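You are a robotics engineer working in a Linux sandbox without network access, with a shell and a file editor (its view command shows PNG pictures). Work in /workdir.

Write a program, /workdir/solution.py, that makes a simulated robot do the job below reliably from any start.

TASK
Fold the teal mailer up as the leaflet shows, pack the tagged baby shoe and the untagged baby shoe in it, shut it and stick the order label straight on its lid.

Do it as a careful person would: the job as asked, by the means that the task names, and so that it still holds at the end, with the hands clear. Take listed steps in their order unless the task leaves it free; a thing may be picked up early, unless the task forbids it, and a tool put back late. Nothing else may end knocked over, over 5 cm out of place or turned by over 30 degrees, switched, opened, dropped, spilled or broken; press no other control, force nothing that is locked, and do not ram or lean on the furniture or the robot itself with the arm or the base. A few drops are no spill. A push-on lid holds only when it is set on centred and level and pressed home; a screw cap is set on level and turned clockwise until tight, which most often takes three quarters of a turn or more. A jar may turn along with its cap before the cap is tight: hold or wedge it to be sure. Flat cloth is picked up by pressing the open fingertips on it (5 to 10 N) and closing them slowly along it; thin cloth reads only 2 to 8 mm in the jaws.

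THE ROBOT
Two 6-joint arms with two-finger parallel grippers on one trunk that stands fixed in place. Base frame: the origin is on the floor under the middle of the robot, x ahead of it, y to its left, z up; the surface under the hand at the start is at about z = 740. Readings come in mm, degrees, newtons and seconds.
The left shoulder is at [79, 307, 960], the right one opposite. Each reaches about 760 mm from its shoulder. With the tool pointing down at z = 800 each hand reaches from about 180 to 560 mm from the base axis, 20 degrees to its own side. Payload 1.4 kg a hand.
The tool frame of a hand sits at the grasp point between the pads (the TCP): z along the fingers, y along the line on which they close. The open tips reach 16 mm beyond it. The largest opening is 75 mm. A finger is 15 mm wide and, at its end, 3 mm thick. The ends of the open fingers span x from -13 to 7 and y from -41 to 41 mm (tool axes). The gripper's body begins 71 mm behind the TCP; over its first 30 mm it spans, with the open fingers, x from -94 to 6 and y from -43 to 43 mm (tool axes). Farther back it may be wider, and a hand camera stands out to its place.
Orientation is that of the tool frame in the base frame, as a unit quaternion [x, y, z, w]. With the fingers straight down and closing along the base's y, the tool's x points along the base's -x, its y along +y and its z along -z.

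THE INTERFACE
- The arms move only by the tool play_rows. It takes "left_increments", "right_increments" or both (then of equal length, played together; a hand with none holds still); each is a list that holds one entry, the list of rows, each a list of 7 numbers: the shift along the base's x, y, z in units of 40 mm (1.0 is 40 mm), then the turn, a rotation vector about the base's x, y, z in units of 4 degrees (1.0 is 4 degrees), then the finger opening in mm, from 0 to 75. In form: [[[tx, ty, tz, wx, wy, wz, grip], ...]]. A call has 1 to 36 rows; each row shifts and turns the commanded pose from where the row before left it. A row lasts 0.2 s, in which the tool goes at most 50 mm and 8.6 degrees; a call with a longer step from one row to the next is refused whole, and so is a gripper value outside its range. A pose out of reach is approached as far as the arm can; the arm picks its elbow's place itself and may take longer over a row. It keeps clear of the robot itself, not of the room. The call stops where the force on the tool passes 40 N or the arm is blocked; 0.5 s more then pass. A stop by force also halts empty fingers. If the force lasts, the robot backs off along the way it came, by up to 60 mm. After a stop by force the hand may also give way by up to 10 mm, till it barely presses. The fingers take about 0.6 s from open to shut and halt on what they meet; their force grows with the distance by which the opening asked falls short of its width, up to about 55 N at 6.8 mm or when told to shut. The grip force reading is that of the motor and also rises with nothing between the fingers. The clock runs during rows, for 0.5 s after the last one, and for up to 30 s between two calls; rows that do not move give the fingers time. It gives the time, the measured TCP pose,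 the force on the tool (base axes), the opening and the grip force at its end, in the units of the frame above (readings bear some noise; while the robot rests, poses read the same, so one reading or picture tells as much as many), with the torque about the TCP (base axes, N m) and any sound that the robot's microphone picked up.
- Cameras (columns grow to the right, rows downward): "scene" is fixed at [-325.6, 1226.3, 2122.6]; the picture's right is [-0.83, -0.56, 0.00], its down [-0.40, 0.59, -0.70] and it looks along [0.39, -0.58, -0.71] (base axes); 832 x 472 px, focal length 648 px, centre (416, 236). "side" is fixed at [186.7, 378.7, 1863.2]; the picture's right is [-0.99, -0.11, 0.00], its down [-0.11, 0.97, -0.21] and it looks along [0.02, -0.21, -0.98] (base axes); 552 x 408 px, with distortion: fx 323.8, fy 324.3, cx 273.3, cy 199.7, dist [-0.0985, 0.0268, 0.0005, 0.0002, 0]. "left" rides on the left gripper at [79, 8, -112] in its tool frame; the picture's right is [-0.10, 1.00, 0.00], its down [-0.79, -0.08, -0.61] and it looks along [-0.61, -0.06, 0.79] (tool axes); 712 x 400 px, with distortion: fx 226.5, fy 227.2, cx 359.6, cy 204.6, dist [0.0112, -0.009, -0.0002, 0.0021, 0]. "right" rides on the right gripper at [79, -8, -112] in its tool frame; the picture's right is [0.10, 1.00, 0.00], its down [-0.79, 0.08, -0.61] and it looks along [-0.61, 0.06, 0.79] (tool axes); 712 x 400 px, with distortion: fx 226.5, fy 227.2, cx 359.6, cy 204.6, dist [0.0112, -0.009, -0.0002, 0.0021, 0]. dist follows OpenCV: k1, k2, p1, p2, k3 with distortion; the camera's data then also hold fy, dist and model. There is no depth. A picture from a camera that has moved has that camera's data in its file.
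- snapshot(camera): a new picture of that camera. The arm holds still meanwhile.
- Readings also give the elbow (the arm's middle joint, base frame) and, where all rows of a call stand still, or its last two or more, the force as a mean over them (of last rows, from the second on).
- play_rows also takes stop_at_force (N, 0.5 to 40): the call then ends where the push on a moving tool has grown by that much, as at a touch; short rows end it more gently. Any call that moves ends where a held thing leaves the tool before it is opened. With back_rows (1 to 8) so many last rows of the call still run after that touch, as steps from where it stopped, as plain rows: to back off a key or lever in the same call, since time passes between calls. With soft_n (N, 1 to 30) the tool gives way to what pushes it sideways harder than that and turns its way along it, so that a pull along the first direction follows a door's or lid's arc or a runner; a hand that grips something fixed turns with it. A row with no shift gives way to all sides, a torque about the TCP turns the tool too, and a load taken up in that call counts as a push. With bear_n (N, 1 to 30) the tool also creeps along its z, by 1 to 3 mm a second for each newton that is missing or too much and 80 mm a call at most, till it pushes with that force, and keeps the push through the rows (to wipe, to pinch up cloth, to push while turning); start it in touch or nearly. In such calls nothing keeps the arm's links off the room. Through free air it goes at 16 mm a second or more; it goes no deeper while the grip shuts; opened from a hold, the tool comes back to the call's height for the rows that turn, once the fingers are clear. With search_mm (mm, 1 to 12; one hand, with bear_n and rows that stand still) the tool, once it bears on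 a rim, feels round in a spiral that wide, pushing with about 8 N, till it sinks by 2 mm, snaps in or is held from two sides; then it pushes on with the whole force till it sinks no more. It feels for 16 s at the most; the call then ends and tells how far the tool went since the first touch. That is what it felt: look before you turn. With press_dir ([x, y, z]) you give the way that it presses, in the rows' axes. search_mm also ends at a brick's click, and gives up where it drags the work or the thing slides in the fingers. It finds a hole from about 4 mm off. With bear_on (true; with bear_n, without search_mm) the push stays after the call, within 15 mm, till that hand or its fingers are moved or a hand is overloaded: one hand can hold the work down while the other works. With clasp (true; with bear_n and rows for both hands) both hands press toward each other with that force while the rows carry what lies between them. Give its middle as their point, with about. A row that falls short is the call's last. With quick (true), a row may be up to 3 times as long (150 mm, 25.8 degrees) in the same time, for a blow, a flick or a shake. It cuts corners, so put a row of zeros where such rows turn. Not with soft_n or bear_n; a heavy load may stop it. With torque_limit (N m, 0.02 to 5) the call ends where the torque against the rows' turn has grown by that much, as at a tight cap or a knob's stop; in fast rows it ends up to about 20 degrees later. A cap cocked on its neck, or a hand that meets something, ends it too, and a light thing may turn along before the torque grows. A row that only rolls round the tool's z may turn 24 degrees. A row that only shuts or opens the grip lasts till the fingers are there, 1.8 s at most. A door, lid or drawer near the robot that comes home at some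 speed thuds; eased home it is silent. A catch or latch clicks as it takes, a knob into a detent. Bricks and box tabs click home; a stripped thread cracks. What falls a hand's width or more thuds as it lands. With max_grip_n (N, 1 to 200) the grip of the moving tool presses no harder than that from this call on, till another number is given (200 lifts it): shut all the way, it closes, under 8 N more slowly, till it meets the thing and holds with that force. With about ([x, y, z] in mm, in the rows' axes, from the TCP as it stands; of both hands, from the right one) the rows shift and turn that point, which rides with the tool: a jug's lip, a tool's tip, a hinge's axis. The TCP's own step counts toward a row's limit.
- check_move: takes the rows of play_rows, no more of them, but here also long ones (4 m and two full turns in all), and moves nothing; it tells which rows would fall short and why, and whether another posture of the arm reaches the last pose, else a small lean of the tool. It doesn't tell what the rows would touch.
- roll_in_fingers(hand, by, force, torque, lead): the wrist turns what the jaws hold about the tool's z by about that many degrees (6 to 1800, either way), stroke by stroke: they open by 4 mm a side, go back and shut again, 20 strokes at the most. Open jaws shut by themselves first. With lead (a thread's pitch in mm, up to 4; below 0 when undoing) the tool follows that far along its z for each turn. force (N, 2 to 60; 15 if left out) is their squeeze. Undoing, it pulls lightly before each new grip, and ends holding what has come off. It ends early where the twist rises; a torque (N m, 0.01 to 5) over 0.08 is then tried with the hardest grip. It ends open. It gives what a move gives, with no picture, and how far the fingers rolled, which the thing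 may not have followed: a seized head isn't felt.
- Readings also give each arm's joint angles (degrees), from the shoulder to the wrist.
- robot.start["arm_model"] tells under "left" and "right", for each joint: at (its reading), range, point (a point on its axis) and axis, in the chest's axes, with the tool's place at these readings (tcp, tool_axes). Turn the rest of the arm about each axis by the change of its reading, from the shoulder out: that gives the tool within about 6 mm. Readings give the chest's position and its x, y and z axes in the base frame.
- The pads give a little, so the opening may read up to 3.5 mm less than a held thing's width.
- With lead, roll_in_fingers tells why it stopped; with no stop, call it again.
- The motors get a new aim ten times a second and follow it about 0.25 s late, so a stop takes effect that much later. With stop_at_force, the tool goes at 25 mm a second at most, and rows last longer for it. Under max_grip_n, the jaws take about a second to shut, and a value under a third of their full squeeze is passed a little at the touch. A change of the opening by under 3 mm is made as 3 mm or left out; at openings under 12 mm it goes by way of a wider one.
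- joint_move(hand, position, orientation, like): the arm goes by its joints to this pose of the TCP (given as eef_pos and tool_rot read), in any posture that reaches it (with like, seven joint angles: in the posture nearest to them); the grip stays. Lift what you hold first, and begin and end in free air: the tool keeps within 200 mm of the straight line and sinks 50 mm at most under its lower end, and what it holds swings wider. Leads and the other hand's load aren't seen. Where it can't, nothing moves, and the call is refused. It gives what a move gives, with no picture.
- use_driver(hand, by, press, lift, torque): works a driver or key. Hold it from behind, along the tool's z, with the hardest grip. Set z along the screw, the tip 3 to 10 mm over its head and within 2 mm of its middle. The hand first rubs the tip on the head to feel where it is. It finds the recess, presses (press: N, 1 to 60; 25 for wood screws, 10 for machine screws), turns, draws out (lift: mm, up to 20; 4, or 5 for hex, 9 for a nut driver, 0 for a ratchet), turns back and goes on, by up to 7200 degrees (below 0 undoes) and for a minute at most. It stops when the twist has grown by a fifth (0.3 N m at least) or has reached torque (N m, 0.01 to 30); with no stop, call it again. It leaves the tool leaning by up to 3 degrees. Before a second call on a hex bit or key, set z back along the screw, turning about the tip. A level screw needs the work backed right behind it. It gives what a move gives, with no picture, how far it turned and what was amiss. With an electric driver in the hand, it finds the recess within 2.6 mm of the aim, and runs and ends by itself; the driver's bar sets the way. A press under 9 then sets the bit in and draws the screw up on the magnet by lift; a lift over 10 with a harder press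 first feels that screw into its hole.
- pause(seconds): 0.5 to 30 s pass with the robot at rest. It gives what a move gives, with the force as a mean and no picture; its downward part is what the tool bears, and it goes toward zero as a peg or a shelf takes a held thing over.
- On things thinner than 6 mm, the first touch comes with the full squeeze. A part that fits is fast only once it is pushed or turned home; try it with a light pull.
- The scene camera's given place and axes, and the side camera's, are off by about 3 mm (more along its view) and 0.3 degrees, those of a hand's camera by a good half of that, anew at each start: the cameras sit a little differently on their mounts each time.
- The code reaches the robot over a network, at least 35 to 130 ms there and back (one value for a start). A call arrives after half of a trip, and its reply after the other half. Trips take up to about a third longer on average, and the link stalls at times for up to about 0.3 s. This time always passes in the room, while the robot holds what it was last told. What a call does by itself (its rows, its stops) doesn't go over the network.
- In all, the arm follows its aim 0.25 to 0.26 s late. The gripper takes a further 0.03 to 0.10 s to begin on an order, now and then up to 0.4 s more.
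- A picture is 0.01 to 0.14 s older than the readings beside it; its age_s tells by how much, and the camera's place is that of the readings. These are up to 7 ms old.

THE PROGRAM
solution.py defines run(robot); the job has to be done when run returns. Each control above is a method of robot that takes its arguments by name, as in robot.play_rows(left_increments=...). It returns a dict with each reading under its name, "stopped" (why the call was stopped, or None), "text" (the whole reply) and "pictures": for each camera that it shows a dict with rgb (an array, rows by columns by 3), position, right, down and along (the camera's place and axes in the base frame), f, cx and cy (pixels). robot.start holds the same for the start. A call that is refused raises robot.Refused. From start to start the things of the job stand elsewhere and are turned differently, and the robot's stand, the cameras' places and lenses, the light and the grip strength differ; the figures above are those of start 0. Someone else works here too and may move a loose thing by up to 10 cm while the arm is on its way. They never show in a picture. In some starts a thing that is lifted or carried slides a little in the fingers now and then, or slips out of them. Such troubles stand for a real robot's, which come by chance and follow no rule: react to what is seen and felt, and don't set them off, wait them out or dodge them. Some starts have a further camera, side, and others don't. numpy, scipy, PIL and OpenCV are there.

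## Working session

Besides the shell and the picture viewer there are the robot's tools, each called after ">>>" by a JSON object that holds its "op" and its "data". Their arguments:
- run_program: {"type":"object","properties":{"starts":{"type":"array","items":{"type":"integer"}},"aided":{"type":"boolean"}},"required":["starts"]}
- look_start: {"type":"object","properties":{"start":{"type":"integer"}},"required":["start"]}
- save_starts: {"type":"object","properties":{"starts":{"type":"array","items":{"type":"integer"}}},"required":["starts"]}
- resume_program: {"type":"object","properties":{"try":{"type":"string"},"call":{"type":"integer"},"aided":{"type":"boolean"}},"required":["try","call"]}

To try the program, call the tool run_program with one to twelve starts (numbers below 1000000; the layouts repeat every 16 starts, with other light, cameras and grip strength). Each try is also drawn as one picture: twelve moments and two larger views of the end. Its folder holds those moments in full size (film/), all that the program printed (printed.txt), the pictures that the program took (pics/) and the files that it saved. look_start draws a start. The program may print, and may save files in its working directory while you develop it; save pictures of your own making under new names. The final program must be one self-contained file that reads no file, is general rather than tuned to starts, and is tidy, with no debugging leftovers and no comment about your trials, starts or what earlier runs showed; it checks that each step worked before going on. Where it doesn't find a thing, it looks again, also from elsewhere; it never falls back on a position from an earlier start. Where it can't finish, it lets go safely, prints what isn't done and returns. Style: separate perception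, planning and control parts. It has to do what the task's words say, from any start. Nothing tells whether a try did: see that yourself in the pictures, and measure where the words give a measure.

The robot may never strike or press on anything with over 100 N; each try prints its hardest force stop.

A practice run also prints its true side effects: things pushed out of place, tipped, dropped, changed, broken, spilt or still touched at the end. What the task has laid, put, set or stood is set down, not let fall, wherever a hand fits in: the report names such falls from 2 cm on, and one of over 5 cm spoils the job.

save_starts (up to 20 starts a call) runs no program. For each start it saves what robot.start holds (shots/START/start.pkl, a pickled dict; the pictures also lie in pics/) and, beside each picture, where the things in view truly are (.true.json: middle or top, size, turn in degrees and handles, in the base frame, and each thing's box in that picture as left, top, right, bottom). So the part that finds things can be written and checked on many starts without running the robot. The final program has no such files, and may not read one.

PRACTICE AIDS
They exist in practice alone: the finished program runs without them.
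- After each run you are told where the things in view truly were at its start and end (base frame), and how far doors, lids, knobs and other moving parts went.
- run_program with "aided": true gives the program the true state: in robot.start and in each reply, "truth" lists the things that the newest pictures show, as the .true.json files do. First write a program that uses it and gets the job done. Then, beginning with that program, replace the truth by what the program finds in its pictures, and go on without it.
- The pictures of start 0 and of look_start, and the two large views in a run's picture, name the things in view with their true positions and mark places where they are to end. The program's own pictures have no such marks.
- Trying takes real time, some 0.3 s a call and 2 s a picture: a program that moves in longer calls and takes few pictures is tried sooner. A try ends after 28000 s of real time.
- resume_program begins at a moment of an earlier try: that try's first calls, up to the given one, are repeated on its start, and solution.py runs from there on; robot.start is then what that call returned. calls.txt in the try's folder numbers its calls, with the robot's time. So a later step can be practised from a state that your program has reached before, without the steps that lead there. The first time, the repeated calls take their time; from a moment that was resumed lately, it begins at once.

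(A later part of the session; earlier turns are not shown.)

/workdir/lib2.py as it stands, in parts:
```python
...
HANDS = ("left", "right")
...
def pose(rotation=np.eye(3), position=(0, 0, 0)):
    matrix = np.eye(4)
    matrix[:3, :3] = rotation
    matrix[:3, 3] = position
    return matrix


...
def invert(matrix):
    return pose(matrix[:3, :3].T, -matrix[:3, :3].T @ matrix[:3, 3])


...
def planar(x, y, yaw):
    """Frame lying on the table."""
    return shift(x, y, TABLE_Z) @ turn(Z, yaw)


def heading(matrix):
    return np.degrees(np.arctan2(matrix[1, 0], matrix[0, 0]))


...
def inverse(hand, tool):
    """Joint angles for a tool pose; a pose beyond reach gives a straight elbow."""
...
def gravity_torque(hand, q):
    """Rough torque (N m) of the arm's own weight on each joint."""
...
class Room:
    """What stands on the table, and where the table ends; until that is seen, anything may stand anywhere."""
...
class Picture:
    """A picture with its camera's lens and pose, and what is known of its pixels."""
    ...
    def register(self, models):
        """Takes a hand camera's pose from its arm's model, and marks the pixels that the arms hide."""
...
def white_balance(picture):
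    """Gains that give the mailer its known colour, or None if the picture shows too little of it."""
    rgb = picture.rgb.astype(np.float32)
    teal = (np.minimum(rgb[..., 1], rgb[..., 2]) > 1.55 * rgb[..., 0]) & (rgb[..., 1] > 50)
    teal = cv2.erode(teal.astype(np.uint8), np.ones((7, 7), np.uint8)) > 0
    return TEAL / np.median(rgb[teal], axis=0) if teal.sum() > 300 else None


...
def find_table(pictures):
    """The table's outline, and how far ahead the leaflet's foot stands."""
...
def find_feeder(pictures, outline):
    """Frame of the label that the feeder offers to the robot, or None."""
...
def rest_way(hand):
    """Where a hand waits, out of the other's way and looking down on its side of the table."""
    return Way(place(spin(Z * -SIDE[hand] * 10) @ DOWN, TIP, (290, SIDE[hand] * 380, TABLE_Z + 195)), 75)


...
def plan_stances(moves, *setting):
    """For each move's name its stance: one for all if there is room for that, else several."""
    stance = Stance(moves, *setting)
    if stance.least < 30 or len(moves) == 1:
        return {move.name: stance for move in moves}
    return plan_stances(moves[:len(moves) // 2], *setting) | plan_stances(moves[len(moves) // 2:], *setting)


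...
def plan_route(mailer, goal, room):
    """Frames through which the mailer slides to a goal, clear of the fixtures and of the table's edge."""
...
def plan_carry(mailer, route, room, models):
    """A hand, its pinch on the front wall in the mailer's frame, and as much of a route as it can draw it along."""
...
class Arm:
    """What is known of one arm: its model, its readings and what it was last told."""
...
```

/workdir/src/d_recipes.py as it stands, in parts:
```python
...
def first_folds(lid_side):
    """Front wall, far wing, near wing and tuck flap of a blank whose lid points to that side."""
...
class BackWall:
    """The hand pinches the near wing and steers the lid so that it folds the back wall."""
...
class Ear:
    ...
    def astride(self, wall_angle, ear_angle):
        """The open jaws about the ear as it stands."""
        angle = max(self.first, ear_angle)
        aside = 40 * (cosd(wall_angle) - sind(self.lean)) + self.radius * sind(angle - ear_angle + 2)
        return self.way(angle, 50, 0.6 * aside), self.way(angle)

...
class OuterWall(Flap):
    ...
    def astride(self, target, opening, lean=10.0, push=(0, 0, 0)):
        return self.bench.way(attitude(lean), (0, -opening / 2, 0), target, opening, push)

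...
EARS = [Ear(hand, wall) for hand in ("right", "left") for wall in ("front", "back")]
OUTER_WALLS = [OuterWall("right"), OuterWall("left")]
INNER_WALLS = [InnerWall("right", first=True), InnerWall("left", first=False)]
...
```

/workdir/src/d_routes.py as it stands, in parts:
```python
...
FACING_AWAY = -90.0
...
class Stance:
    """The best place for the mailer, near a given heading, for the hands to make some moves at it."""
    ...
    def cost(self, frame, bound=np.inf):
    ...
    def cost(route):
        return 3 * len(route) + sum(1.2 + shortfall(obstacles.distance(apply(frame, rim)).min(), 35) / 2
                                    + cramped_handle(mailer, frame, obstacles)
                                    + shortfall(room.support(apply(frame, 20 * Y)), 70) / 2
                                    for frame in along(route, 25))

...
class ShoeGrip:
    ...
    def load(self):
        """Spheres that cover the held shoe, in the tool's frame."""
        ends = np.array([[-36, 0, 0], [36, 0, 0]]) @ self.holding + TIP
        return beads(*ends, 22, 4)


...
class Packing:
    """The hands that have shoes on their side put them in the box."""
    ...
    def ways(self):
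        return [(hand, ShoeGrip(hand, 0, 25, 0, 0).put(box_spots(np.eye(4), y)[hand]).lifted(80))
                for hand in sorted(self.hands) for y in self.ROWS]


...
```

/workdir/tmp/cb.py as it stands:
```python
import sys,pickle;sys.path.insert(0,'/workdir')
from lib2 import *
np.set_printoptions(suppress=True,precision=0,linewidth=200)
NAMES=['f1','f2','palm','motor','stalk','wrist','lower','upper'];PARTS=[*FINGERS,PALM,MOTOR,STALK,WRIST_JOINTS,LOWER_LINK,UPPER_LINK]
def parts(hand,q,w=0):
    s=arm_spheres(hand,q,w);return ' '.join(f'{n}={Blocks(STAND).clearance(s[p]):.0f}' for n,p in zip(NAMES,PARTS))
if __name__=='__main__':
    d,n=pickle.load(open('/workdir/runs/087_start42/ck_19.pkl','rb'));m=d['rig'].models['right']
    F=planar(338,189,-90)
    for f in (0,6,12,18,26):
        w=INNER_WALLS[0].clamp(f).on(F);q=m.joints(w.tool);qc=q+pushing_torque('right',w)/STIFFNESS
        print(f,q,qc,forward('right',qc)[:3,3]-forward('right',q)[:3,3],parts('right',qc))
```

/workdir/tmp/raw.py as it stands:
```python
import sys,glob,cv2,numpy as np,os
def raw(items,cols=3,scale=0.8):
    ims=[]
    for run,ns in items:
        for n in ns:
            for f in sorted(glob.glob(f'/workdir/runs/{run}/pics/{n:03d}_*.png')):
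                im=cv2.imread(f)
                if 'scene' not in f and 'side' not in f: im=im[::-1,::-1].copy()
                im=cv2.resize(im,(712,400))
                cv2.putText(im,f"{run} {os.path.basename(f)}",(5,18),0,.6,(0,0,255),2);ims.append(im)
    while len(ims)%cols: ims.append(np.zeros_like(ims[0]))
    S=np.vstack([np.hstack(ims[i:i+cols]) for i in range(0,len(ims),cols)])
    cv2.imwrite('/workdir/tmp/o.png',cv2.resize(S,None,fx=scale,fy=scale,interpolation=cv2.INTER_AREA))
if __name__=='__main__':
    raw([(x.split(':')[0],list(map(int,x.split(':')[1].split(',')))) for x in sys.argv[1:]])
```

```bash
cd /workdir; grep -n "^def \|^class " src/c_perception.py; sed -n '/^class Picture/,/^def /p' src/c_perception.py; sed -n '/^def find_label/,/^def find_shoe/p' src/c_perception.py; ls runs/090_start48/pics | grep png | head -75 | tr '\n' ' '
```

```text
11:class Picture:
87:def white_balance(picture):
95:def ramp(values, none, full):
99:def is_teal(light, red, blue):
103:def is_wood(light, red, blue):
107:def is_white(light, red, blue):
111:def is_pink(light, red, blue):
115:def mailer_evidence(*colours):
119:def shoe_evidence(*colours):
123:def feeder_evidence(light, red, blue):
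127:def sample(image, pixels):
142:class Chart:
182:def find_blank(pictures):
188:def find_table(pictures):
205:def find_shoes(pictures, outline, count, cell=4.0, area=TABLE_AREA):
220:def find_shoe_near(picture, expected, others):
231:def shoe_lies_at(picture, spot):
242:def find_feeder(pictures, outline):
258:def outline_samples(polygon, spacing=4.0):
271:def edge_normals(picture, camera, points, normals, tangents):
280:def tealness(picture):
285:def profiles(image, pixels, normals, span):
292:def strongest(change, pixels, normals, least):
301:def find_edges(image, pixels, normals, span, contrast=8.0):
308:def find_steps(shade, pixels, normals, span):
314:def robust_steps(residuals, start, scale, damping, rounds=4):
326:def fit_blank(picture, blank, spans=(25, 16, 10, 6, 4, 3, 3)):
350:def view_of_blank(picture, blank):
359:def find_label(picture, guess, reach=20.0):
386:def fingertip_pixels(picture, mount):
402:def calibrate_fingers(model, pictures):
411:def calibrate_arms(models, sessions):
443:def _panel_map():
451:def panel_at(points):
464:def in_plain_sight(frames, eye, points):
473:class MailerView:
544:class MailerTracker:
class Picture:
    """A picture with its camera's lens and pose, and what is known of its pixels."""

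    def __init__(self, camera, data, arms):
        self.camera, self.arms = camera, arms
        self.rgb = np.asarray(data["rgb"])
        self.height, self.width = self.rgb.shape[:2]
        self.focal = np.array([data["f"], data.get("fy", data["f"])], float)
        self.centre = np.array([data["cx"], data["cy"]], float)
        self.distortion = np.array(data.get("dist", np.zeros(5)), float)
        axes = np.array([data["right"], data["down"], data["along"]], float).T
        self.pose = pose(Rotation.from_matrix(axes).as_matrix(), data["position"])
        self.gain = np.ones(3, np.float32)
        self.hidden = np.zeros(self.rgb.shape[:2], bool)

    def project(self, points, camera=None):
        """Pixels of points; those behind the camera or far off its axis come out far outside."""
        local = apply(invert(self.pose if camera is None else camera), points)
        depth = np.maximum(local[..., 2], 1e-3)
        x, y = local[..., 0] / depth, local[..., 1] / depth
        k1, k2, p1, p2, k3 = self.distortion
        r2 = np.minimum(x * x + y * y, 3.6)
        radial = 1 + r2 * (k1 + r2 * (k2 + r2 * k3))
        xc, yc = np.clip(x, -2, 2), np.clip(y, -2, 2)
        u = x * radial + 2 * p1 * xc * yc + p2 * (r2 + 2 * xc * xc)
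        v = y * radial + p1 * (r2 + 2 * yc * yc) + 2 * p2 * xc * yc
        return np.clip(np.stack([u, v], -1) * self.focal + self.centre, -2e4, 2e4)

    def inside(self, pixels, border=4):
        return ((pixels >= border) & (pixels <= np.array([self.width, self.height]) - 1 - border)).all(-1)

    def shows(self, pixels):
        """Which pixels lie in the picture and off the robot's arms."""
        u, v = np.moveaxis(np.clip(pixels, 0, (self.width - 1, self.height - 1)).round().astype(int), -1, 0)
        return self.inside(pixels) & ~self.hidden[v, u]

    def silhouette(self, polygons, shrink=1):
        """Mask of flat polygons in space, cut off just before the camera."""
        mask = np.zeros((self.height // shrink, self.width // shrink), np.uint8)
        points = np.vstack(polygons)
        cuts = np.cumsum([len(polygon) for polygon in polygons[:-1]], dtype=int)
        depths = np.split((points - self.pose[:3, 3]) @ self.pose[:3, 2] - 15, cuts)
        for polygon, pixels, depth in zip(polygons, np.split(self.project(points), cuts), depths):
            if depth.max() <= 0:
                continue
            if depth.min() < 0:
                after, beyond = np.roll(polygon, -1, axis=0), np.roll(depth, -1)
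                crossing = polygon + (after - polygon) * (depth / (depth - beyond + 1e-9))[:, None]
                pixels = self.project(np.stack([polygon, crossing], 1)[np.c_[depth >= 0, depth * beyond < 0]])
            cv2.fillPoly(mask, [(((pixels + 0.5) / shrink - 0.5) * 8).round().astype(np.int32)], 1, shift=3)
        return mask

    def register(self, models):
        """Takes a hand camera's pose from its arm's model, and marks the pixels that the arms hide."""
        if self.camera in HANDS:
            self.pose = models[self.camera].camera(self.arms[self.camera][0])
        mask = np.zeros(self.hidden.shape, np.uint8)
        for hand, (posture, opening) in self.arms.items():
            spheres = models[hand].spheres(posture[0], opening)
            parts = [*FINGERS, PALM, MOTOR]
            if hand != self.camera:
                parts += [STALK, WRIST_JOINTS, LOWER_LINK, UPPER_LINK]
            for part in parts:
                points = (spheres[part, None, :3] + (spheres[part, None, 3:] + 2) * _CORNERS).reshape(-1, 3)
                points = points[(points - self.pose[:3, 3]) @ self.pose[:3, 2] > 15]
                if len(points):
                    cv2.fillConvexPoly(mask, cv2.convexHull(self.project(points).astype(np.int32)), 1)
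        self.hidden = mask > 0

    def colours(self):
        """Brightness, and how much redder and bluer than green each pixel is."""
        rgb = cv2.GaussianBlur(self.rgb.astype(np.float32), (0, 0), 0.6) * self.gain
        light = rgb.mean(2)
        return light, (rgb[..., 0] - rgb[..., 1]) / (light + 8), (rgb[..., 2] - rgb[..., 1]) / (light + 8)


def white_balance(picture):
def find_label(picture, guess, reach=20.0):
    """Frame of the label near a guess and parallel to it, or None; its apparent size tells its height."""
    area = np.array([-1, 1, -1, 1]) * (reach + 60)
    chart = Chart([picture], lambda *colours: 2 * is_white(*colours) - 1, guess, area, 1.0)
    rough = chart.match(LABEL_PATTERN, range(-24, 25, 2), np.abs(chart.xy).max(-1) <= reach)[0]
    points, normals = outline_samples(LABEL_SHAPE + GLARE * np.sign(LABEL_SHAPE), 3.0)
    white = cv2.GaussianBlur(picture.rgb.min(2).astype(np.float32), (0, 0), 0.6)
    image = 100 * white / (np.percentile(sample(white, picture.project(apply(rough, 0.8 * points))[None]), 75) + 1) - 72

    def moved(x):
        return rough @ shift(*x[:3]) @ turn(Z, x[3])

    x = np.zeros(4)
    for span in (6, 4, 3, 3):
        pixels, across = edge_normals(picture, invert(moved(x)) @ picture.pose, points, normals, np.cross(Z, normals))
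        edges, found = find_edges(image, pixels, across, span)
        found &= picture.shows(edges)
        x, errors = robust_steps(
            lambda x: ((picture.project(apply(moved(x), points[found])) - edges[found]) * across[found]).sum(1),
            x, span / 5, np.array([0.01, 0.01, 0.05, 0.01]))
    agreeing = (np.abs(errors) < 1.0).sum()
    return moved(x) if agreeing >= max(25, 0.5 * picture.shows(pixels).sum()) else None


FINGERTIPS = np.array([[5.5, -39.7, 16.0], [5.5, 39.7, 16.0]])


def fingertip_pixels(picture, mount):
    """Pixels of the two open fingertips in a hand camera's picture."""
    image = picture.rgb.max(2).astype(np.float32)
    tips = []
    for u, v in np.round(picture.project(FINGERTIPS, mount)).astype(int):
        patch = cv2.resize(image[v - 14:v + 22, u - 18:u + 18], None, fx=4, fy=4, interpolation=cv2.INTER_CUBIC)
        level = (np.percentile(patch[-40:], 15) + np.median(patch[:24])) / 2
        labels = cv2.connectedComponents((patch < level).astype(np.uint8))[1]
        rows, columns = np.nonzero(labels == np.bincount(labels[-8:].ravel(), minlength=2)[1:].argmax() + 1)
        near = (rows >= rows.min(initial=999) + 6) & (rows < rows.min(initial=999) + 22)
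        if len(rows) < 100 or not near.any():
            return None
        tips.append([u - 18.5 + (columns[near].mean() + 0.5) / 4, v - 14.5 + rows.min() / 4])
    return np.array(tips)


def calibrate_fingers(model, pictures):
    """Finds where the camera sits relative to the fingertips."""
    tips = [found for found in (fingertip_pixels(p, model.mount) for p in pictures) if found is not None]
    if tips:
        model.finger_shift = least_squares(
            lambda x: np.r_[(pictures[0].project(FINGERTIPS, shift(*x) @ model.mount)
                             - np.median(tips, axis=0)).ravel() / 0.3, x / 2.5], np.zeros(3)).x


def calibrate_arms(models, sessions):
    """Fits both arm models to sessions, each a guess of the blank's frame and views (picture, camera, points).

    Gives the frame in the last session and the mean error of its worst view, in pixels."""
    seen = [(index, picture, points[::len(points) // 16], picture.project(points[::len(points) // 16], camera))
            for index, (_, views) in enumerate(sessions) for picture, camera, points in views]
    size = 2 * len(ArmModel.PRIOR)

    def frames(x):
        return [blank @ shift(*change[:2]) @ turn(Z, change[2])
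                for (blank, _), change in zip(sessions, x[size:].reshape(-1, 3))]

    def errors(x):
        for hand, change in zip(HANDS, x[:size].reshape(2, -1)):
            models[hand].adopt(ArmModel.PRIOR + change)
        blanks = frames(x)
        return [picture.project(apply(blanks[index], points),
                                models[picture.camera].camera(picture.arms[picture.camera][0])) - pixels
                for index, picture, points, pixels in seen]

    damping = 4 / np.r_[ArmModel.SPREAD, ArmModel.SPREAD, np.tile((30, 30, 4), len(sessions))] ** 2
    x = np.zeros(len(damping))
    for scale in (100.0, 8.0, 2.0):
        x = robust_steps(lambda x: np.concatenate(errors(x), axis=None), x, scale, damping, rounds=2)[0]
    misfits = [np.linalg.norm(error, axis=1).mean() for error in errors(x)]
    return frames(x)[-1], max(misfits[-len(sessions[-1][1]):])


# =============================================================================
# Perception: following the mailer as it is folded
# =============================================================================

def _panel_map():
    """The flat blank in cells of one millimetre, each with its panel's number."""
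    cells = np.full((2 * MAP_REACH, 2 * MAP_REACH), 255, np.uint8)
    for index, panel in enumerate(PANELS.values()):
        cv2.fillPoly(cells, [((panel[3] + MAP_REACH) * 8).round().astype(np.int32)], index, shift=3)
    return cells


def panel_at(points):
    u, v = np.moveaxis(np.clip(points[..., :2] + MAP_REACH + 0.5, 0, 2 * MAP_REACH - 1).astype(int), -1, 0)
    return PANEL_MAP[v, u]


MAP_REACH = 300
PANEL_MAP = _panel_map()
_RIMS = [outline_samples(panel[3], 6.0) for panel in PANELS.values()]
RIM_PANEL = np.concatenate([np.full(len(points), index) for index, (points, _) in enumerate(_RIMS)])
RIM_POINTS, RIM_NORMALS = (np.vstack(part) for part in zip(*_RIMS))
RIM_NEIGHBOUR = panel_at(RIM_POINTS + 3 * RIM_NORMALS)


def in_plain_sight(frames, eye, points):
    """Which points no panel hides from an eye."""
    local = (np.vstack([eye, points]) - frames[:, None, :3, 3]) @ frames[:, :3, :3] - CARD / 2 * Z
    eyes, local = local[:, :1], local[:, 1:]
    behind = (eyes[..., 2] * local[..., 2] < 0) & (np.abs(local[..., 2]) > 1.5)
    crossing = eyes + (local - eyes) * (eyes[..., 2:] / (eyes[..., 2:] - local[..., 2:] + 1e-9))
    return ~(behind & (panel_at(crossing) == np.arange(len(frames))[:, None])).any(0)


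class MailerView:
    """One picture, prepared for comparing it with models of the mailer."""

    SHRINK, DIRECTIONS, EDGE_WORTH = 3, 6, 5.0

    def __init__(self, picture):
        self.picture = picture
        colours = picture.colours()
        teal = is_teal(*colours).astype(np.float32)
        self.tealness = tealness(picture)
        self.shade = np.log(colours[0] + 8)
        self.area = self.shrunk(mailer_evidence(*colours) * ~picture.hidden) * self.SHRINK**2
        self.teal = self.shrunk(teal * ~picture.hidden) * self.SHRINK**2
        self.patches = cv2.connectedComponents((self.teal > 0).astype(np.uint8))[1]
        features = cv2.GaussianBlur(np.dstack([self.shade * 16, teal * 6]), (0, 0), 1.2)
        du, dv = (cv2.Sobel(features, cv2.CV_32F, *order, scale=1 / 8) for order in ((1, 0), (0, 1)))
        near_teal = cv2.dilate(teal, np.ones((5, 5), np.uint8))
        self.edges = []
        for angle in np.arange(self.DIRECTIONS) * 180 / self.DIRECTIONS:
            across, along = (np.abs(du * cosd(a) + dv * sind(a)).max(2) for a in (angle, angle + 90))
            strength = cv2.dilate(ramp(across - along, 0.1, 0.7) * near_teal, np.ones((5, 5), np.uint8))
            self.edges.append(cv2.blur(strength, (5, 5)))
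        self.edges = np.array(self.edges)

    def shrunk(self, image):
        rows, columns = (size // self.SHRINK for size in image.shape)
        return cv2.resize(image[:rows * self.SHRINK, :columns * self.SHRINK].astype(np.float32), (columns, rows),
                          interpolation=cv2.INTER_AREA)

    def rims(self, frames):
        """The rim points that should show as edges: number, place on the panel, pixel, normal and scale."""
        eye = self.picture.pose[:3, 3]
        rotations, origins = frames[RIM_PANEL, :3, :3], frames[RIM_PANEL, :3, 3]
        local = RIM_POINTS + CARD * Z * (((eye - origins) * rotations[:, :, 2]).sum(1) > 0)[:, None]
        points, normals, tangents = (np.einsum("nij,nj->ni", rotations, v)
                                     for v in (local, RIM_NORMALS, np.cross(Z, RIM_NORMALS)))
        points += origins
        pixels, across = edge_normals(self.picture, None, points, normals, tangents)
        neighbours = frames[np.minimum(RIM_NEIGHBOUR, len(frames) - 1), :3, 2]
        smooth = (RIM_NEIGHBOUR < len(frames)) & ((neighbours * rotations[:, :, 2]).sum(1) > cosd(25))
        shown = np.flatnonzero(~smooth & self.picture.shows(pixels))
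        shown = shown[in_plain_sight(frames, eye, points[shown])]
        scale = np.linalg.norm(self.picture.project(points[shown] + tangents[shown]) - pixels[shown], axis=1)
        return shown, local[shown], pixels[shown], across[shown], scale

    def covered(self, polygons):
        """Teal that a model covers, less what it covers wrongly, in pixels."""
        return self.area[self.picture.silhouette(polygons, self.SHRINK) > 0].sum()

    def touched(self, polygons):
        """Size of the teal patches that a model touches; the leaflet's drawings are teal too."""
        patches = np.unique(self.patches[self.picture.silhouette(polygons, self.SHRINK) > 0])
        return self.teal[np.isin(self.patches, patches)].sum()

    def edge_support(self, frames):
        _, _, pixels, across, scale = self.rims(frames)
        direction = np.round(np.arctan2(across[:, 1], across[:, 0]) / np.pi * self.DIRECTIONS).astype(int)
        u, v = pixels.round().astype(int).T
        return self.EDGE_WORTH * 6.0 * np.minimum(scale, 2.5) @ (self.edges[direction % self.DIRECTIONS, v, u] - 0.35)

    def match_edges(self, mailer, span):
        """Rim points that have an edge near them: panel, place on it, the edge's pixel and its normal."""
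        shown, local, pixels, across, _ = self.rims(mailer.frames())
        inner = sample(self.picture.silhouette(mailer.polygons()), (pixels + 3.5 * across)[None])[0] > 0
        edges, found = find_edges(self.tealness, pixels, across, span)
        steps, stepped = find_steps(self.shade, pixels, across, span)
        edges = np.where(inner[:, None], steps, edges)
        found = np.where(inner, stepped, found) & self.picture.shows(edges)
        return RIM_PANEL[shown[found]], local[found], edges[found], across[found]


class MailerTracker:
    """Fits the mailer's model to pictures: first by search, then by least squares on its edges."""

    def __init__(self, pictures):
        self.views = [MailerView(picture) for picture in pictures]
        self.teal = sum(float(view.teal.sum()) for view in self.views) + 1.0

    def overlap(self, mailer):
        polygons = mailer.polygons()
        return sum(view.covered(polygons) for view in self.views) / self.teal

    def score(self, mailer):
        frames = mailer.frames()
        return self.overlap(mailer) + sum(view.edge_support(frames) for view in self.views) / self.teal

    def search_place(self, mailer, step, score):
        best = score(mailer)
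        while step >= 2:
            moves = [m for s in (step, -step) for m in (shift(x=s), shift(y=s), turn(Z, s / 2.5))]
            trials = [mailer.moved_to(mailer.frame @ move) for move in moves]
            scores = [score(trial) for trial in trials]
            if max(scores) > best:
                best, mailer = max(scores), trials[int(np.argmax(scores))]
            else:
                step /= 2
        return mailer

    def search_fold(self, mailer, name, low, high, expected):
        angles = np.r_[np.arange(low, high + 0.1, 3.0), expected]
        scores = [self.score(mailer.with_folds({name: angle})) - 4e-3 * min(1.0, abs(angle - expected) / 30)
                  for angle in angles]
        return mailer.with_folds({name: angles[np.argmax(scores)]})

    def refine(self, mailer, spreads):
        """Also gives how many rim points agree with the fit."""
        damping = 3.0 / np.array([4.0, 4.0, 2.0, *spreads.values()]) ** 2

        def model(x):
            folds = {name: mailer.folds[name] + change for name, change in zip(spreads, x[3:])}
            return Mailer(mailer.frame @ shift(*x[:2]) @ turn(Z, x[2]), mailer.folds | folds)

        def residuals(x):
            frames = model(x).frames()
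            return np.concatenate([
                ((view.picture.project(np.einsum("nij,nj->ni", frames[panel, :3, :3], local) + frames[panel, :3, 3])
                  - edges) * across).sum(1) for view, (panel, local, edges, across) in zip(self.views, seen)])

        x = np.zeros(len(damping))
        for span in (8, 5, 4):
            seen = [view.match_edges(model(x), span) for view in self.views]
            x, errors = robust_steps(residuals, x, span / 4, damping, rounds=2)
        return model(x), int((np.abs(errors) < 1.5).sum())

    def search(self, mailer, doubtful, expected):
        for _ in range(2):
            for name, (low, high) in doubtful.items():
                mailer = self.search_fold(mailer, name, low, high, expected[name])
            mailer = self.search_place(mailer, 4.0, self.score)
        return mailer

    def fit(self, mailer, doubtful):
        """The mailer as the pictures show it; doubtful gives the range of each fold that may be far off."""
        starts = [mailer, self.search_place(mailer, 8.0, self.overlap)]
        distance, angle = gap(starts[0].frame, starts[1].frame)
        found = [self.search(start, doubtful, mailer.folds) for start in starts[:1 + (distance + 2 * angle > 5)]]
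        best = max(found, key=lambda trial: self.score(trial) - 3e-4 * gap(trial.frame, mailer.frame)[0])
        spreads = {name: 4.0 if name in doubtful else 1.5 for name, angle in best.folds.items()
                   if name in doubtful or abs(angle) > 3}
        return self.refine(best, spreads)

    def explains(self, mailer, agreeing):
        touched = sum(view.touched(mailer.polygons()) for view in self.views)
        return agreeing >= 25 and self.overlap(mailer) > 0.7 * max(touched / self.teal, 0.4)

    def find_again(self, mailer):
        """Looks for a mailer that has been moved."""
        trials = [mailer.moved_to(shift(x, y) @ mailer.frame @ turn(Z, yaw))
                  for x, y, yaw in itertools.product(range(-120, 121, 40), range(-120, 121, 40), (-20, 0, 20))]
        trials.sort(key=self.overlap, reverse=True)
        return max((self.search_place(trial, 16.0, self.overlap) for trial in trials[:3]), key=self.score)
000_left.png 000_right.png 000_scene.png 000_side.png 002_right.png 006_left.png 009_left.png 013_left.png 017_left.png 021_left.png 027_right.png 030_right.png 034_right.png 038_right.png 041_right.png 043_left.png 047_right.png 051_right.png 054_left.png 058_left.png 059_scene.png 063_left.png 067_left.png 070_left.png 085_left.png 086_right.png 090_left.png 091_right.png 093_right.png 097_left.png 100_left.png 104_left.png 107_left.png 111_left.png 114_left.png 119_right.png 122_right.png 126_right.png 129_right.png 133_right.png 136_right.png 137_left.png 141_right.png 142_left.png 144_right.png 150_right.png 154_right.png 158_left.png 159_right.png 162_left.png 167_left.png 171_left.png 173_left.png 179_left.png 182_left.png 185_left.png 190_left.png 194_left.png 198_left.png 199_right.png 201_left.png 210_left.png 215_left.png 222_left.png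 226_right.png 227_left.png 229_right.png 245_right.png 246_left.png 248_right.png 263_right.png 264_left.png 266_right.png 276_right.png 277_left.png 
```

```bash
cd /workdir; sed -n 86,256p src/c_perception.py; python3 tmp/raw.py 090_start48:43,47,51,54,58,59
```

```text
def white_balance(picture):
    """Gains that give the mailer its known colour, or None if the picture shows too little of it."""
    rgb = picture.rgb.astype(np.float32)
    teal = (np.minimum(rgb[..., 1], rgb[..., 2]) > 1.55 * rgb[..., 0]) & (rgb[..., 1] > 50)
    teal = cv2.erode(teal.astype(np.uint8), np.ones((7, 7), np.uint8)) > 0
    return TEAL / np.median(rgb[teal], axis=0) if teal.sum() > 300 else None


def ramp(values, none, full):
    return np.clip((values - none) / (full - none), 0, 1)


def is_teal(light, red, blue):
    return ramp(red, -0.2, -0.35)


def is_wood(light, red, blue):
    return ramp(blue, -0.09, -0.16) * ramp(blue, -0.6, -0.45) * ramp(red, -0.02, 0.04)


def is_white(light, red, blue):
    return ramp(light, 85, 125) * ramp(np.hypot(red, blue), 0.19, 0.12)


def is_pink(light, red, blue):
    return ramp(red, 0.08, 0.2) * ramp(blue, -0.08, 0.0) * ramp(light, 30, 50)


def mailer_evidence(*colours):
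    return 1.3 * is_teal(*colours) - 0.7 * is_wood(*colours) - 0.3


def shoe_evidence(*colours):
    return 0.6 + 0.4 * is_pink(*colours) - 1.6 * np.maximum(is_wood(*colours), is_teal(*colours))


def feeder_evidence(light, red, blue):
    return is_white(light, red, blue) - ramp(light, 115, 90) * ramp(blue, -0.05, 0.05) * ramp(red, -0.3, -0.2)


def sample(image, pixels):
    """Bilinear values of an image on a two-dimensional array of pixels."""
    pixels = pixels.astype(np.float32)
    if not pixels.size:
        return np.zeros(pixels.shape[:2] + image.shape[2:], image.dtype)
    return cv2.remap(image, pixels[..., 0], pixels[..., 1], cv2.INTER_LINEAR, borderMode=cv2.BORDER_REPLICATE)


# =============================================================================
# Perception: finding shapes on a plane
# =============================================================================

TABLE_AREA = (100.0, 900.0, -700.0, 800.0)


class Chart:
    """Evidence from several pictures, mapped on a part of a frame's xy plane; nought where nothing is seen."""

    def __init__(self, pictures, evidence, frame, area, cell):
        self.frame, self.cell, self.origin = frame, cell, np.array(area[::2], float)
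        self.xy = np.stack(np.meshgrid(np.arange(*area[:2], cell), np.arange(*area[2:], cell)), -1)
        points = apply(frame, np.dstack([self.xy, 0 * self.xy[..., 0]]))
        total, weights = np.zeros((2, *self.xy.shape[:2]), np.float32)
        for picture in pictures:
            pixels = picture.project(points)
            sight = picture.pose[:3, 3] - points
            sharpness = picture.focal[0] * np.abs(sight @ frame[:3, 2]) / (sight**2).sum(-1)
            weight = picture.shows(pixels) * sharpness
            total += weight * sample(evidence(*picture.colours()), pixels)
            weights += weight
        self.values, self.seen = total / (weights + 1e-3), weights > 0

    def match(self, parts, yaws, allowed=None):
        """Best place of a pattern of (polygon, weight) parts, later ones on top: its frame and its score up to 1."""
        reach = int(max(np.linalg.norm(polygon, axis=1).max() for polygon, _ in parts) / self.cell) + 1
        best = (-np.inf, None)
        for yaw in yaws:
            kernel = np.zeros((2 * reach + 1,) * 2, np.float32)
            for polygon, weight in parts:
                corners = polygon @ spin(Z * yaw)[:2, :2].T / self.cell + reach
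                cv2.fillPoly(kernel, [(corners * 8).round().astype(np.int32)], weight, shift=3)
            scores = cv2.filter2D(self.values, -1, kernel / np.abs(kernel).sum(), borderType=cv2.BORDER_CONSTANT)
            if allowed is not None:
                scores[~allowed] = -1
            at = np.unravel_index(scores.argmax(), scores.shape)
            if scores[at] > best[0]:
                best = (scores[at], self.frame @ shift(*self.xy[at]) @ turn(Z, yaw))
        return best[1], best[0]

    def within(self, polygon):
        mask = np.zeros(self.values.shape, np.uint8)
        cv2.fillPoly(mask, [((polygon - self.origin) / self.cell).round().astype(np.int32)], 1)
        return mask > 0


def find_blank(pictures):
    chart = Chart(pictures, mailer_evidence, planar(0, 0, 0), TABLE_AREA, 8.0)
    frame, score = chart.match([(BLANK_OUTLINE, 1)], range(0, 360, 5))
    return frame if score > 0.3 else None


def find_table(pictures):
    """The table's outline, and how far ahead the leaflet's foot stands."""
    wood, white = (Chart(pictures, kind, planar(0, 0, 0), TABLE_AREA, 4.0) for kind in (is_wood, is_white))
    bare = cv2.morphologyEx((wood.values > 0.5).astype(np.uint8), cv2.MORPH_OPEN, np.ones((7, 7), np.uint8))
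    contours = sorted(cv2.findContours(bare, cv2.RETR_EXTERNAL, cv2.CHAIN_APPROX_SIMPLE)[0], key=cv2.contourArea)
    if not contours:
        raise Failed("the table is not in sight")
    large = [c for c in contours if cv2.contourArea(c) > 0.15 * cv2.contourArea(contours[-1])]
    outline = (cv2.convexHull(np.vstack(large))[:, 0] * wood.cell + wood.origin).astype(np.float32)
    board = cv2.erode((white.values > 0.5).astype(np.uint8), np.ones((25, 3), np.uint8)) > 0
    board &= white.within(outline) & (white.xy[..., 0] > outline[:, 0].min() + 380)
    return outline, (white.xy[board][:, 0].min() if board.any() else outline[:, 0].max()) - 10.0


SHOE_PATTERN = [(rectangle(-68, 68, -33, 33), -0.6), (rectangle(-52, 52, -19, 19), 1)]


def find_shoes(pictures, outline, count, cell=4.0, area=TABLE_AREA):
    """Frames of up to so many shoes within an outline, x along each."""
    plane = shift(z=TABLE_Z + SHOE_HEIGHT / 2)
    chart, pink = (Chart(pictures, kind, plane, area, cell) for kind in (shoe_evidence, is_pink))
    allowed = chart.within(outline) & (cv2.blur(pink.values, (int(70 / cell),) * 2) > 0.025)
    shoes = []
    while len(shoes) < count and allowed.any():
        frame, score = chart.match(SHOE_PATTERN, np.arange(0, 180, 1.5 * cell), allowed)
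        if score < 0.3:
            break
        shoes.append(shift(z=-SHOE_HEIGHT / 2) @ frame)
        allowed &= ~chart.within(apply(frame, raised(rectangle(-90, 90, -34, 34)))[:, :2])
    return shoes


def find_shoe_near(picture, expected, others):
    """The shoe nearest to its expected frame, other known shoes aside, headed like that frame; or None."""
    area = np.repeat(expected[:2, 3], 2) + (-190, 190, -190, 190)
    shoes = [shoe for shoe in find_shoes([picture], rectangle(*area), 2, 2.5, area)
             if all(gap(shoe, other)[0] > min(35, gap(shoe, expected)[0]) for other in others)]
    if not shoes:
        return None
    shoe = min(shoes, key=lambda shoe: gap(shoe, expected)[0])
    return shoe @ turn(Z, 180 * (gap(shoe, expected)[1] > 90))


def shoe_lies_at(picture, spot):
    chart = Chart([picture], shoe_evidence, spot @ shift(z=SHOE_HEIGHT * 0.7), (-50, 50, -16, 16), 2.0)
    return (chart.values > 0).sum() > 0.35 * chart.seen.sum()


LABEL_SHAPE = rectangle(-LABEL_WIDTH / 2, LABEL_WIDTH / 2, -LABEL_LENGTH / 2, LABEL_LENGTH / 2)
GLARE = 0.4  # So much larger (mm) white paper looks on each side.
LABEL_PATTERN = [(LABEL_SHAPE + 4 * np.sign(LABEL_SHAPE), -1), (LABEL_SHAPE, 1),
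                 (LABEL_SHAPE - 4 * np.sign(LABEL_SHAPE), 0)]


def find_feeder(pictures, outline):
    """Frame of the label that the feeder offers to the robot, or None."""
    chart = Chart(pictures, feeder_evidence, shift(z=TABLE_Z + FEEDER_HEIGHT), TABLE_AREA, 4.0)
    chart.values[~chart.within(outline) & (chart.values < 0)] = 0
    frame, score = chart.match([(FEEDER_TOP, -1), (LABEL_SHAPE, 2)], range(-165, -14, 3), chart.within(outline))
    if score <= 0.45:
        return None
    nearest = sorted(pictures, key=lambda picture: gap(picture.pose, frame)[0])
    fits = (find_label(picture, frame) for picture in nearest if picture.shows(picture.project(frame[:3, 3])))
    return next((fit for fit in fits if fit is not None), frame)


# =============================================================================
# Perception: fitting outlines
# =============================================================================
```

View /workdir/tmp/o.png

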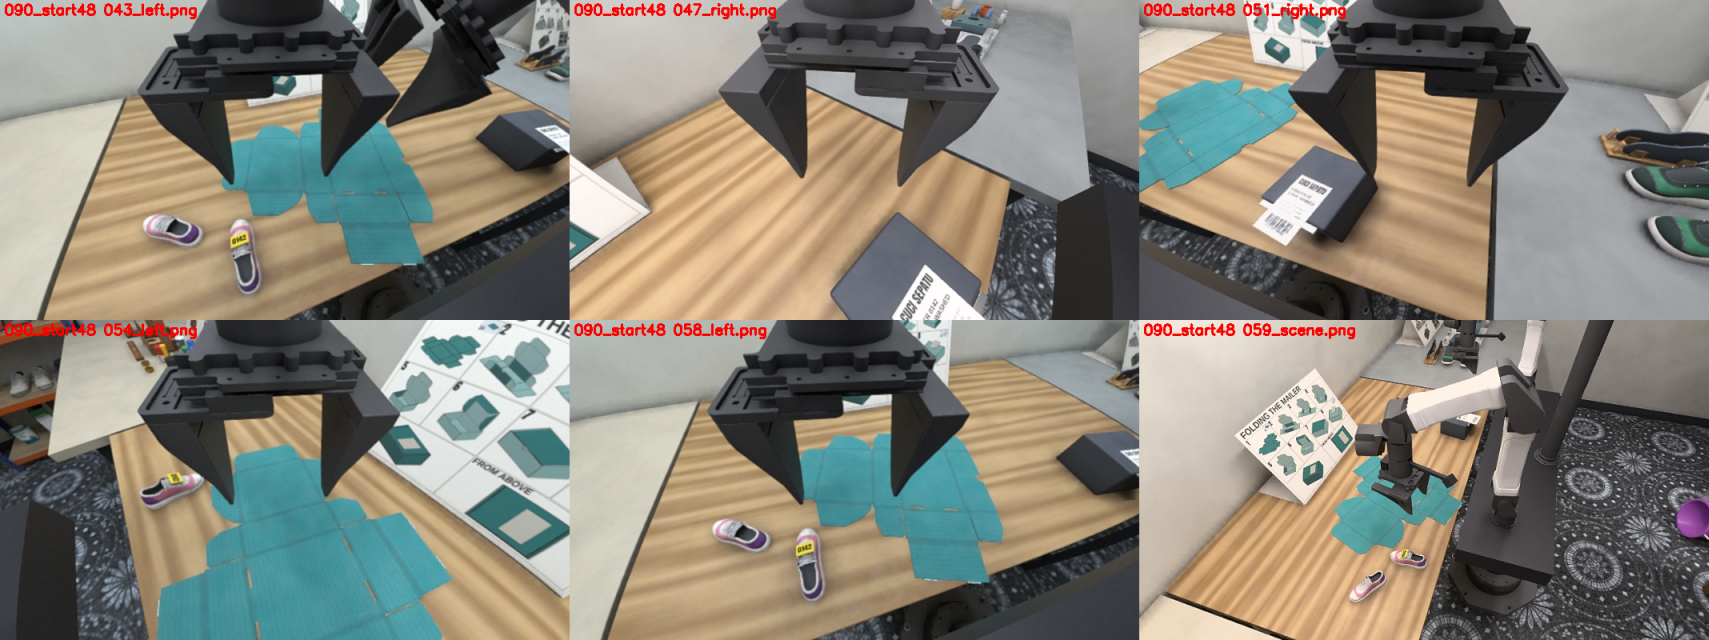

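```bash
cd /workdir; cat > tmp/s48b.py <<'E'
from st import *
import time
d=load('087_start32',11);M=d['mailer'];models=d['rig'].models;room=d['room']
moves=EARS+OUTER_WALLS+INNER_WALLS+[Packing(room.shoes)]
print([ (m.name,len(m.ways())) for m in moves], [len(m.ways()) for m in first_folds('left')+[BackWall('left')]])
t=time.process_time();s=Stance(moves,M,FACING_AWAY,room,models);print(s.frame[:2,3],heading(s.frame),s.least,s.cost(planar(467,-35,-89)),time.process_time()-t)
a=EARS[0].astride(62,-2)[0];print(any(np.allclose(a.tool,w.tool) for h,w in s.ways))
E
cd tmp; python3 s48b.py; cd ..; grep -n "def ways" -A7 src/d_recipes.py src/d_routes.py | grep -v "^--" | cut -d- -f3- | cut -c1-140 | grep -v "^$" | head -90
```

```text
[('right front ear', 6), ('right back ear', 6), ('left front ear', 6), ('left back ear', 6), ('right outer', 14), ('left outer', 14), ('right inner', 12), ('left inner', 10), ('shoes', 2)] [13, 14, 14, 13, 10]
[415.  45.] -80.0 99.82363349248249 463.5499717531136 1.3966559199999997
True
src/d_recipes.py:75:    def ways(self):
        return by(self.hand, self.landing[-1:])
class Flap:
    """A flat panel that the closed fingers prise up by its edge, so far that it stays a little raised."""
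    TOP, MOST_LEAN, ENOUGH = 38.0, 32.0, 8.0
src/d_recipes.py:140:    def ways(self):
        return self.holder.ways() + by(self.hand, [self.hover, self.landing(False)[0], *self.lifting(self.length)[::3]])
class FoldedFlap(Flap):
    """One finger of the open jaws then folds the flap far over, so that it springs back to about upright."""
    def __init__(self, *flap, last, press, rest, dwell=1, leans=(10, 30), peek=0.0, onward=1.0):
src/d_recipes.py:182:    def ways(self):
        return super().ways() + by(self.hand, self.sweeping(20)[::2] + self.returning()[-1:])
def first_folds(lid_side):
    """Front wall, far wing, near wing and tuck flap of a blank whose lid points to that side."""
    lid, front = Bench(lid_side, lid_side), Bench(OTHER[lid_side], lid_side)
    on_base, on_lid = Press(lid, attitude(40), (30, -30), 17), Press(front, attitude(45), (-155, -10), 14)
src/d_recipes.py:222:    def ways(self):
        return self.holder.ways() + by(self.hand, self.folding(0)[::2] + self.returning())
class Ear:
    """The hand pinches an ear from above and twists it inward; its wall leans out, so that it clears the base."""
    def __init__(self, hand, wall):
src/d_recipes.py:253:    def ways(self):
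        return self.holder.ways() + by(self.hand, [self.astride(62, -2)[0], *map(self.way, (35, 80, 115, 143))])
def ear_axes(sign, lean, angle):
    """Directions of an ear's crease and of the ear itself, on a wall that leans outward."""
    inward = np.array([0, -sign * cosd(lean), sind(lean)])
    return ray(90 - lean, sign * Y), X * cosd(angle) + inward * sind(angle)
src/d_recipes.py:326:    def ways(self):
        return super().ways() + by(self.hand, self.reaching(0, 0) + self.raising(0)[::2] + [self.viewpoint])
class Uprights:
    """One hand holds the front wall upright; the other draws the back wall up by its ear, then bears on both ears."""
    FINGER = (0, -39, 16)
src/d_recipes.py:358:    def ways(self):
        return by(self.hand, [self.pinch()]) + by(self.helper, [self.on_ear(30), self.on_ear(0)])
class InnerWall:
    """One finger pushes the side upright, both roll the inner wall down, clamp it and push its tabs home."""
    Y_AT = -20.0
src/d_recipes.py:414:    def ways(self):
        ways = by(self.hand, self.reaching(54, 0) + self.raising(54, 0)[::2] + self.rolling()[::2] + [self.clamp(18)])
        return ways + (self.uprights or self.holder).ways()
EARS = [Ear(hand, wall) for hand in ("right", "left") for wall in ("front", "back")]
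OUTER_WALLS = [OuterWall("right"), OuterWall("left")]
INNER_WALLS = [InnerWall("right", first=True), InnerWall("left", first=False)]
src/d_recipes.py:487:    def ways(self):
        return (by(self.hand, [self.push(154, share=0, off=14, aside=100), *self.raising(154)[::2], self.push(0)])
                + by(self.helper, [self.pinch(), self.unpinching()[-1], *self.tucking(100)[self.helper][::3]]))
class LabelGrip:
    """A pinch on the label's free end; its ways lie in the label's frame.
src/d_recipes.py:576:    def ways(self):
        return (by(self.hand, [way.on(LABEL_PLACE) for way in self.laying()[::4] + self.withdrawing()])
                + by(self.helper, [self.press(20, 35, 0).hover, self.press(20, -35, 0).hover, self.steadying().hover,
                                   self.viewpoints()[0]]))
src/d_routes.py:353:    def ways(self):
        return [(hand, ShoeGrip(hand, 0, 25, 0, 0).put(box_spots(np.eye(4), y)[hand]).lifted(80))
                for hand in sorted(self.hands) for y in self.ROWS]
def plan_parking(shoe, others, needed, room, models):
    """For the hand on its side, a free spot for a shoe that is in the way."""
    hand = nearer_hand(shoe)
```

```bash
cd /workdir; cat > tmp/rawpic.py <<'E'
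from st import *
import json,glob,os
from util import load as load_start
def rawpics(run,ns):
    st=load_start(0);arms={h:Arm(h,st) for h in HANDS};models={h:a.model for h,a in arms.items()};out=[]
    for n in ns:
        for f in sorted(glob.glob(f'/workdir/runs/{run}/pics/{n:03d}_*.png')):
            cam=f[:-4].split('_')[-1];j=json.load(open(f[:-4]+'.json'));j['rgb']=cv2.imread(f)[...,::-1].copy()
            p=Picture(cam,j,{})
            A={}
            for h in HANDS:
                q=inverse(h,p.pose@invert(models[h].mount) if h==cam else rest_way(h).tool);A[h]=((q,gravity_torque(h,q),0*q),75)
            p.arms=A;p.register(models);g=white_balance(p)
            if g is not None:p.gain=g
            out.append(p)
    for cam in HANDS:
        gs=[p.gain for p in out if p.camera==cam and (p.gain!=1).any()]
        for p in out:
            if p.camera==cam and gs: p.gain=np.median(gs,axis=0)
    return out
if __name__=='__main__':
    P=rawpics('090_start48',[47,51,54,58,59]);E=rawpics('090_start48',[2,6,9,13,17,21,27,30,34,38,41,43])
    outline,foot=find_table(P+E);print(outline,foot)
    L=find_feeder(P,outline);print(L[:3,3],heading(L))
    d=load('087_start32',11);M=d['mailer'];models=d['rig'].models;room=Room(outline,foot,L,d['room'].shoes)
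    S=plan_stances(EARS+OUTER_WALLS+INNER_WALLS+[Packing(room.shoes)],M,FACING_AWAY,room,models)
    for k,s in S.items(): print(k,s.frame[:2,3],round(heading(s.frame)),round(s.least),len(s.ways),round(s.cost(planar(467,-35,-89))))
    r=plan_route(M,S[EARS[0].name].frame,room);print([(F[:2,3],round(heading(F))) for F in r])
    h,w,fr=plan_carry(M,r,room,models);print(h,[(F[:2,3],round(heading(F))) for F in fr])
E
cd tmp; python3 rawpic.py; python3 - <<'E'
import json,numpy as np
for n in ['210_left','215_left','222_left','226_right','227_left','289_right']:
    j=json.load(open(f'/workdir/runs/090_start48/pics/{n}.json'));a=np.array(j['along']);print(n,j['position'],np.degrees(np.arctan2(a[1],a[0])).round(1))
E
```

```text
[[ 644. -496.]
 [ 804. -448.]
 [ 852. -376.]
 [ 856. -368.]
 [ 860. -328.]
 [ 860. -300.]
 [ 856.  636.]
 [ 788.  720.]
 [ 780.  724.]
 [ 724.  728.]
 [ 232.  736.]
 [ 160.  736.]
 [ 156.  732.]
 [ 156.  684.]
 [ 180. -480.]
 [ 188. -488.]
 [ 324. -496.]] 658.0
[ 260. -203.  812.] -101.23938860271478
right front ear [435.  60.] -88 3 6 196
right back ear [325.  90.] -85 2 6 95
left front ear [420.  80.] -90 0 12 337
left back ear [420.  80.] -90 0 12 337
right outer [410.  80.] -90 1 48 112
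left outer [410.  80.] -90 1 48 112
right inner [410.  80.] -90 1 48 112
left inner [410.  80.] -90 1 48 112
shoes [410.  80.] -90 1 48 112
[(array([358.,  33.]), -2), (array([435.,  60.]), -88)]
left [(array([374.,  39.]), -19), (array([389.,  44.]), -37), (array([404.,  49.]), -54), (array([420.,  55.]), -71), (array([435.,  60.]), -88)]
210_left [315.3, 305.9, 1009.2] -93.4
215_left [251.5, -39.2, 917.3] 6.2
222_left [381.0, 100.5, 929.2] -85.6
226_right [334.0, -85.8, 948.0] -55.0
227_left [391.5, 247.6, 874.6] -68.1
289_right [340.7, -85.0, 946.3] -55.1
```

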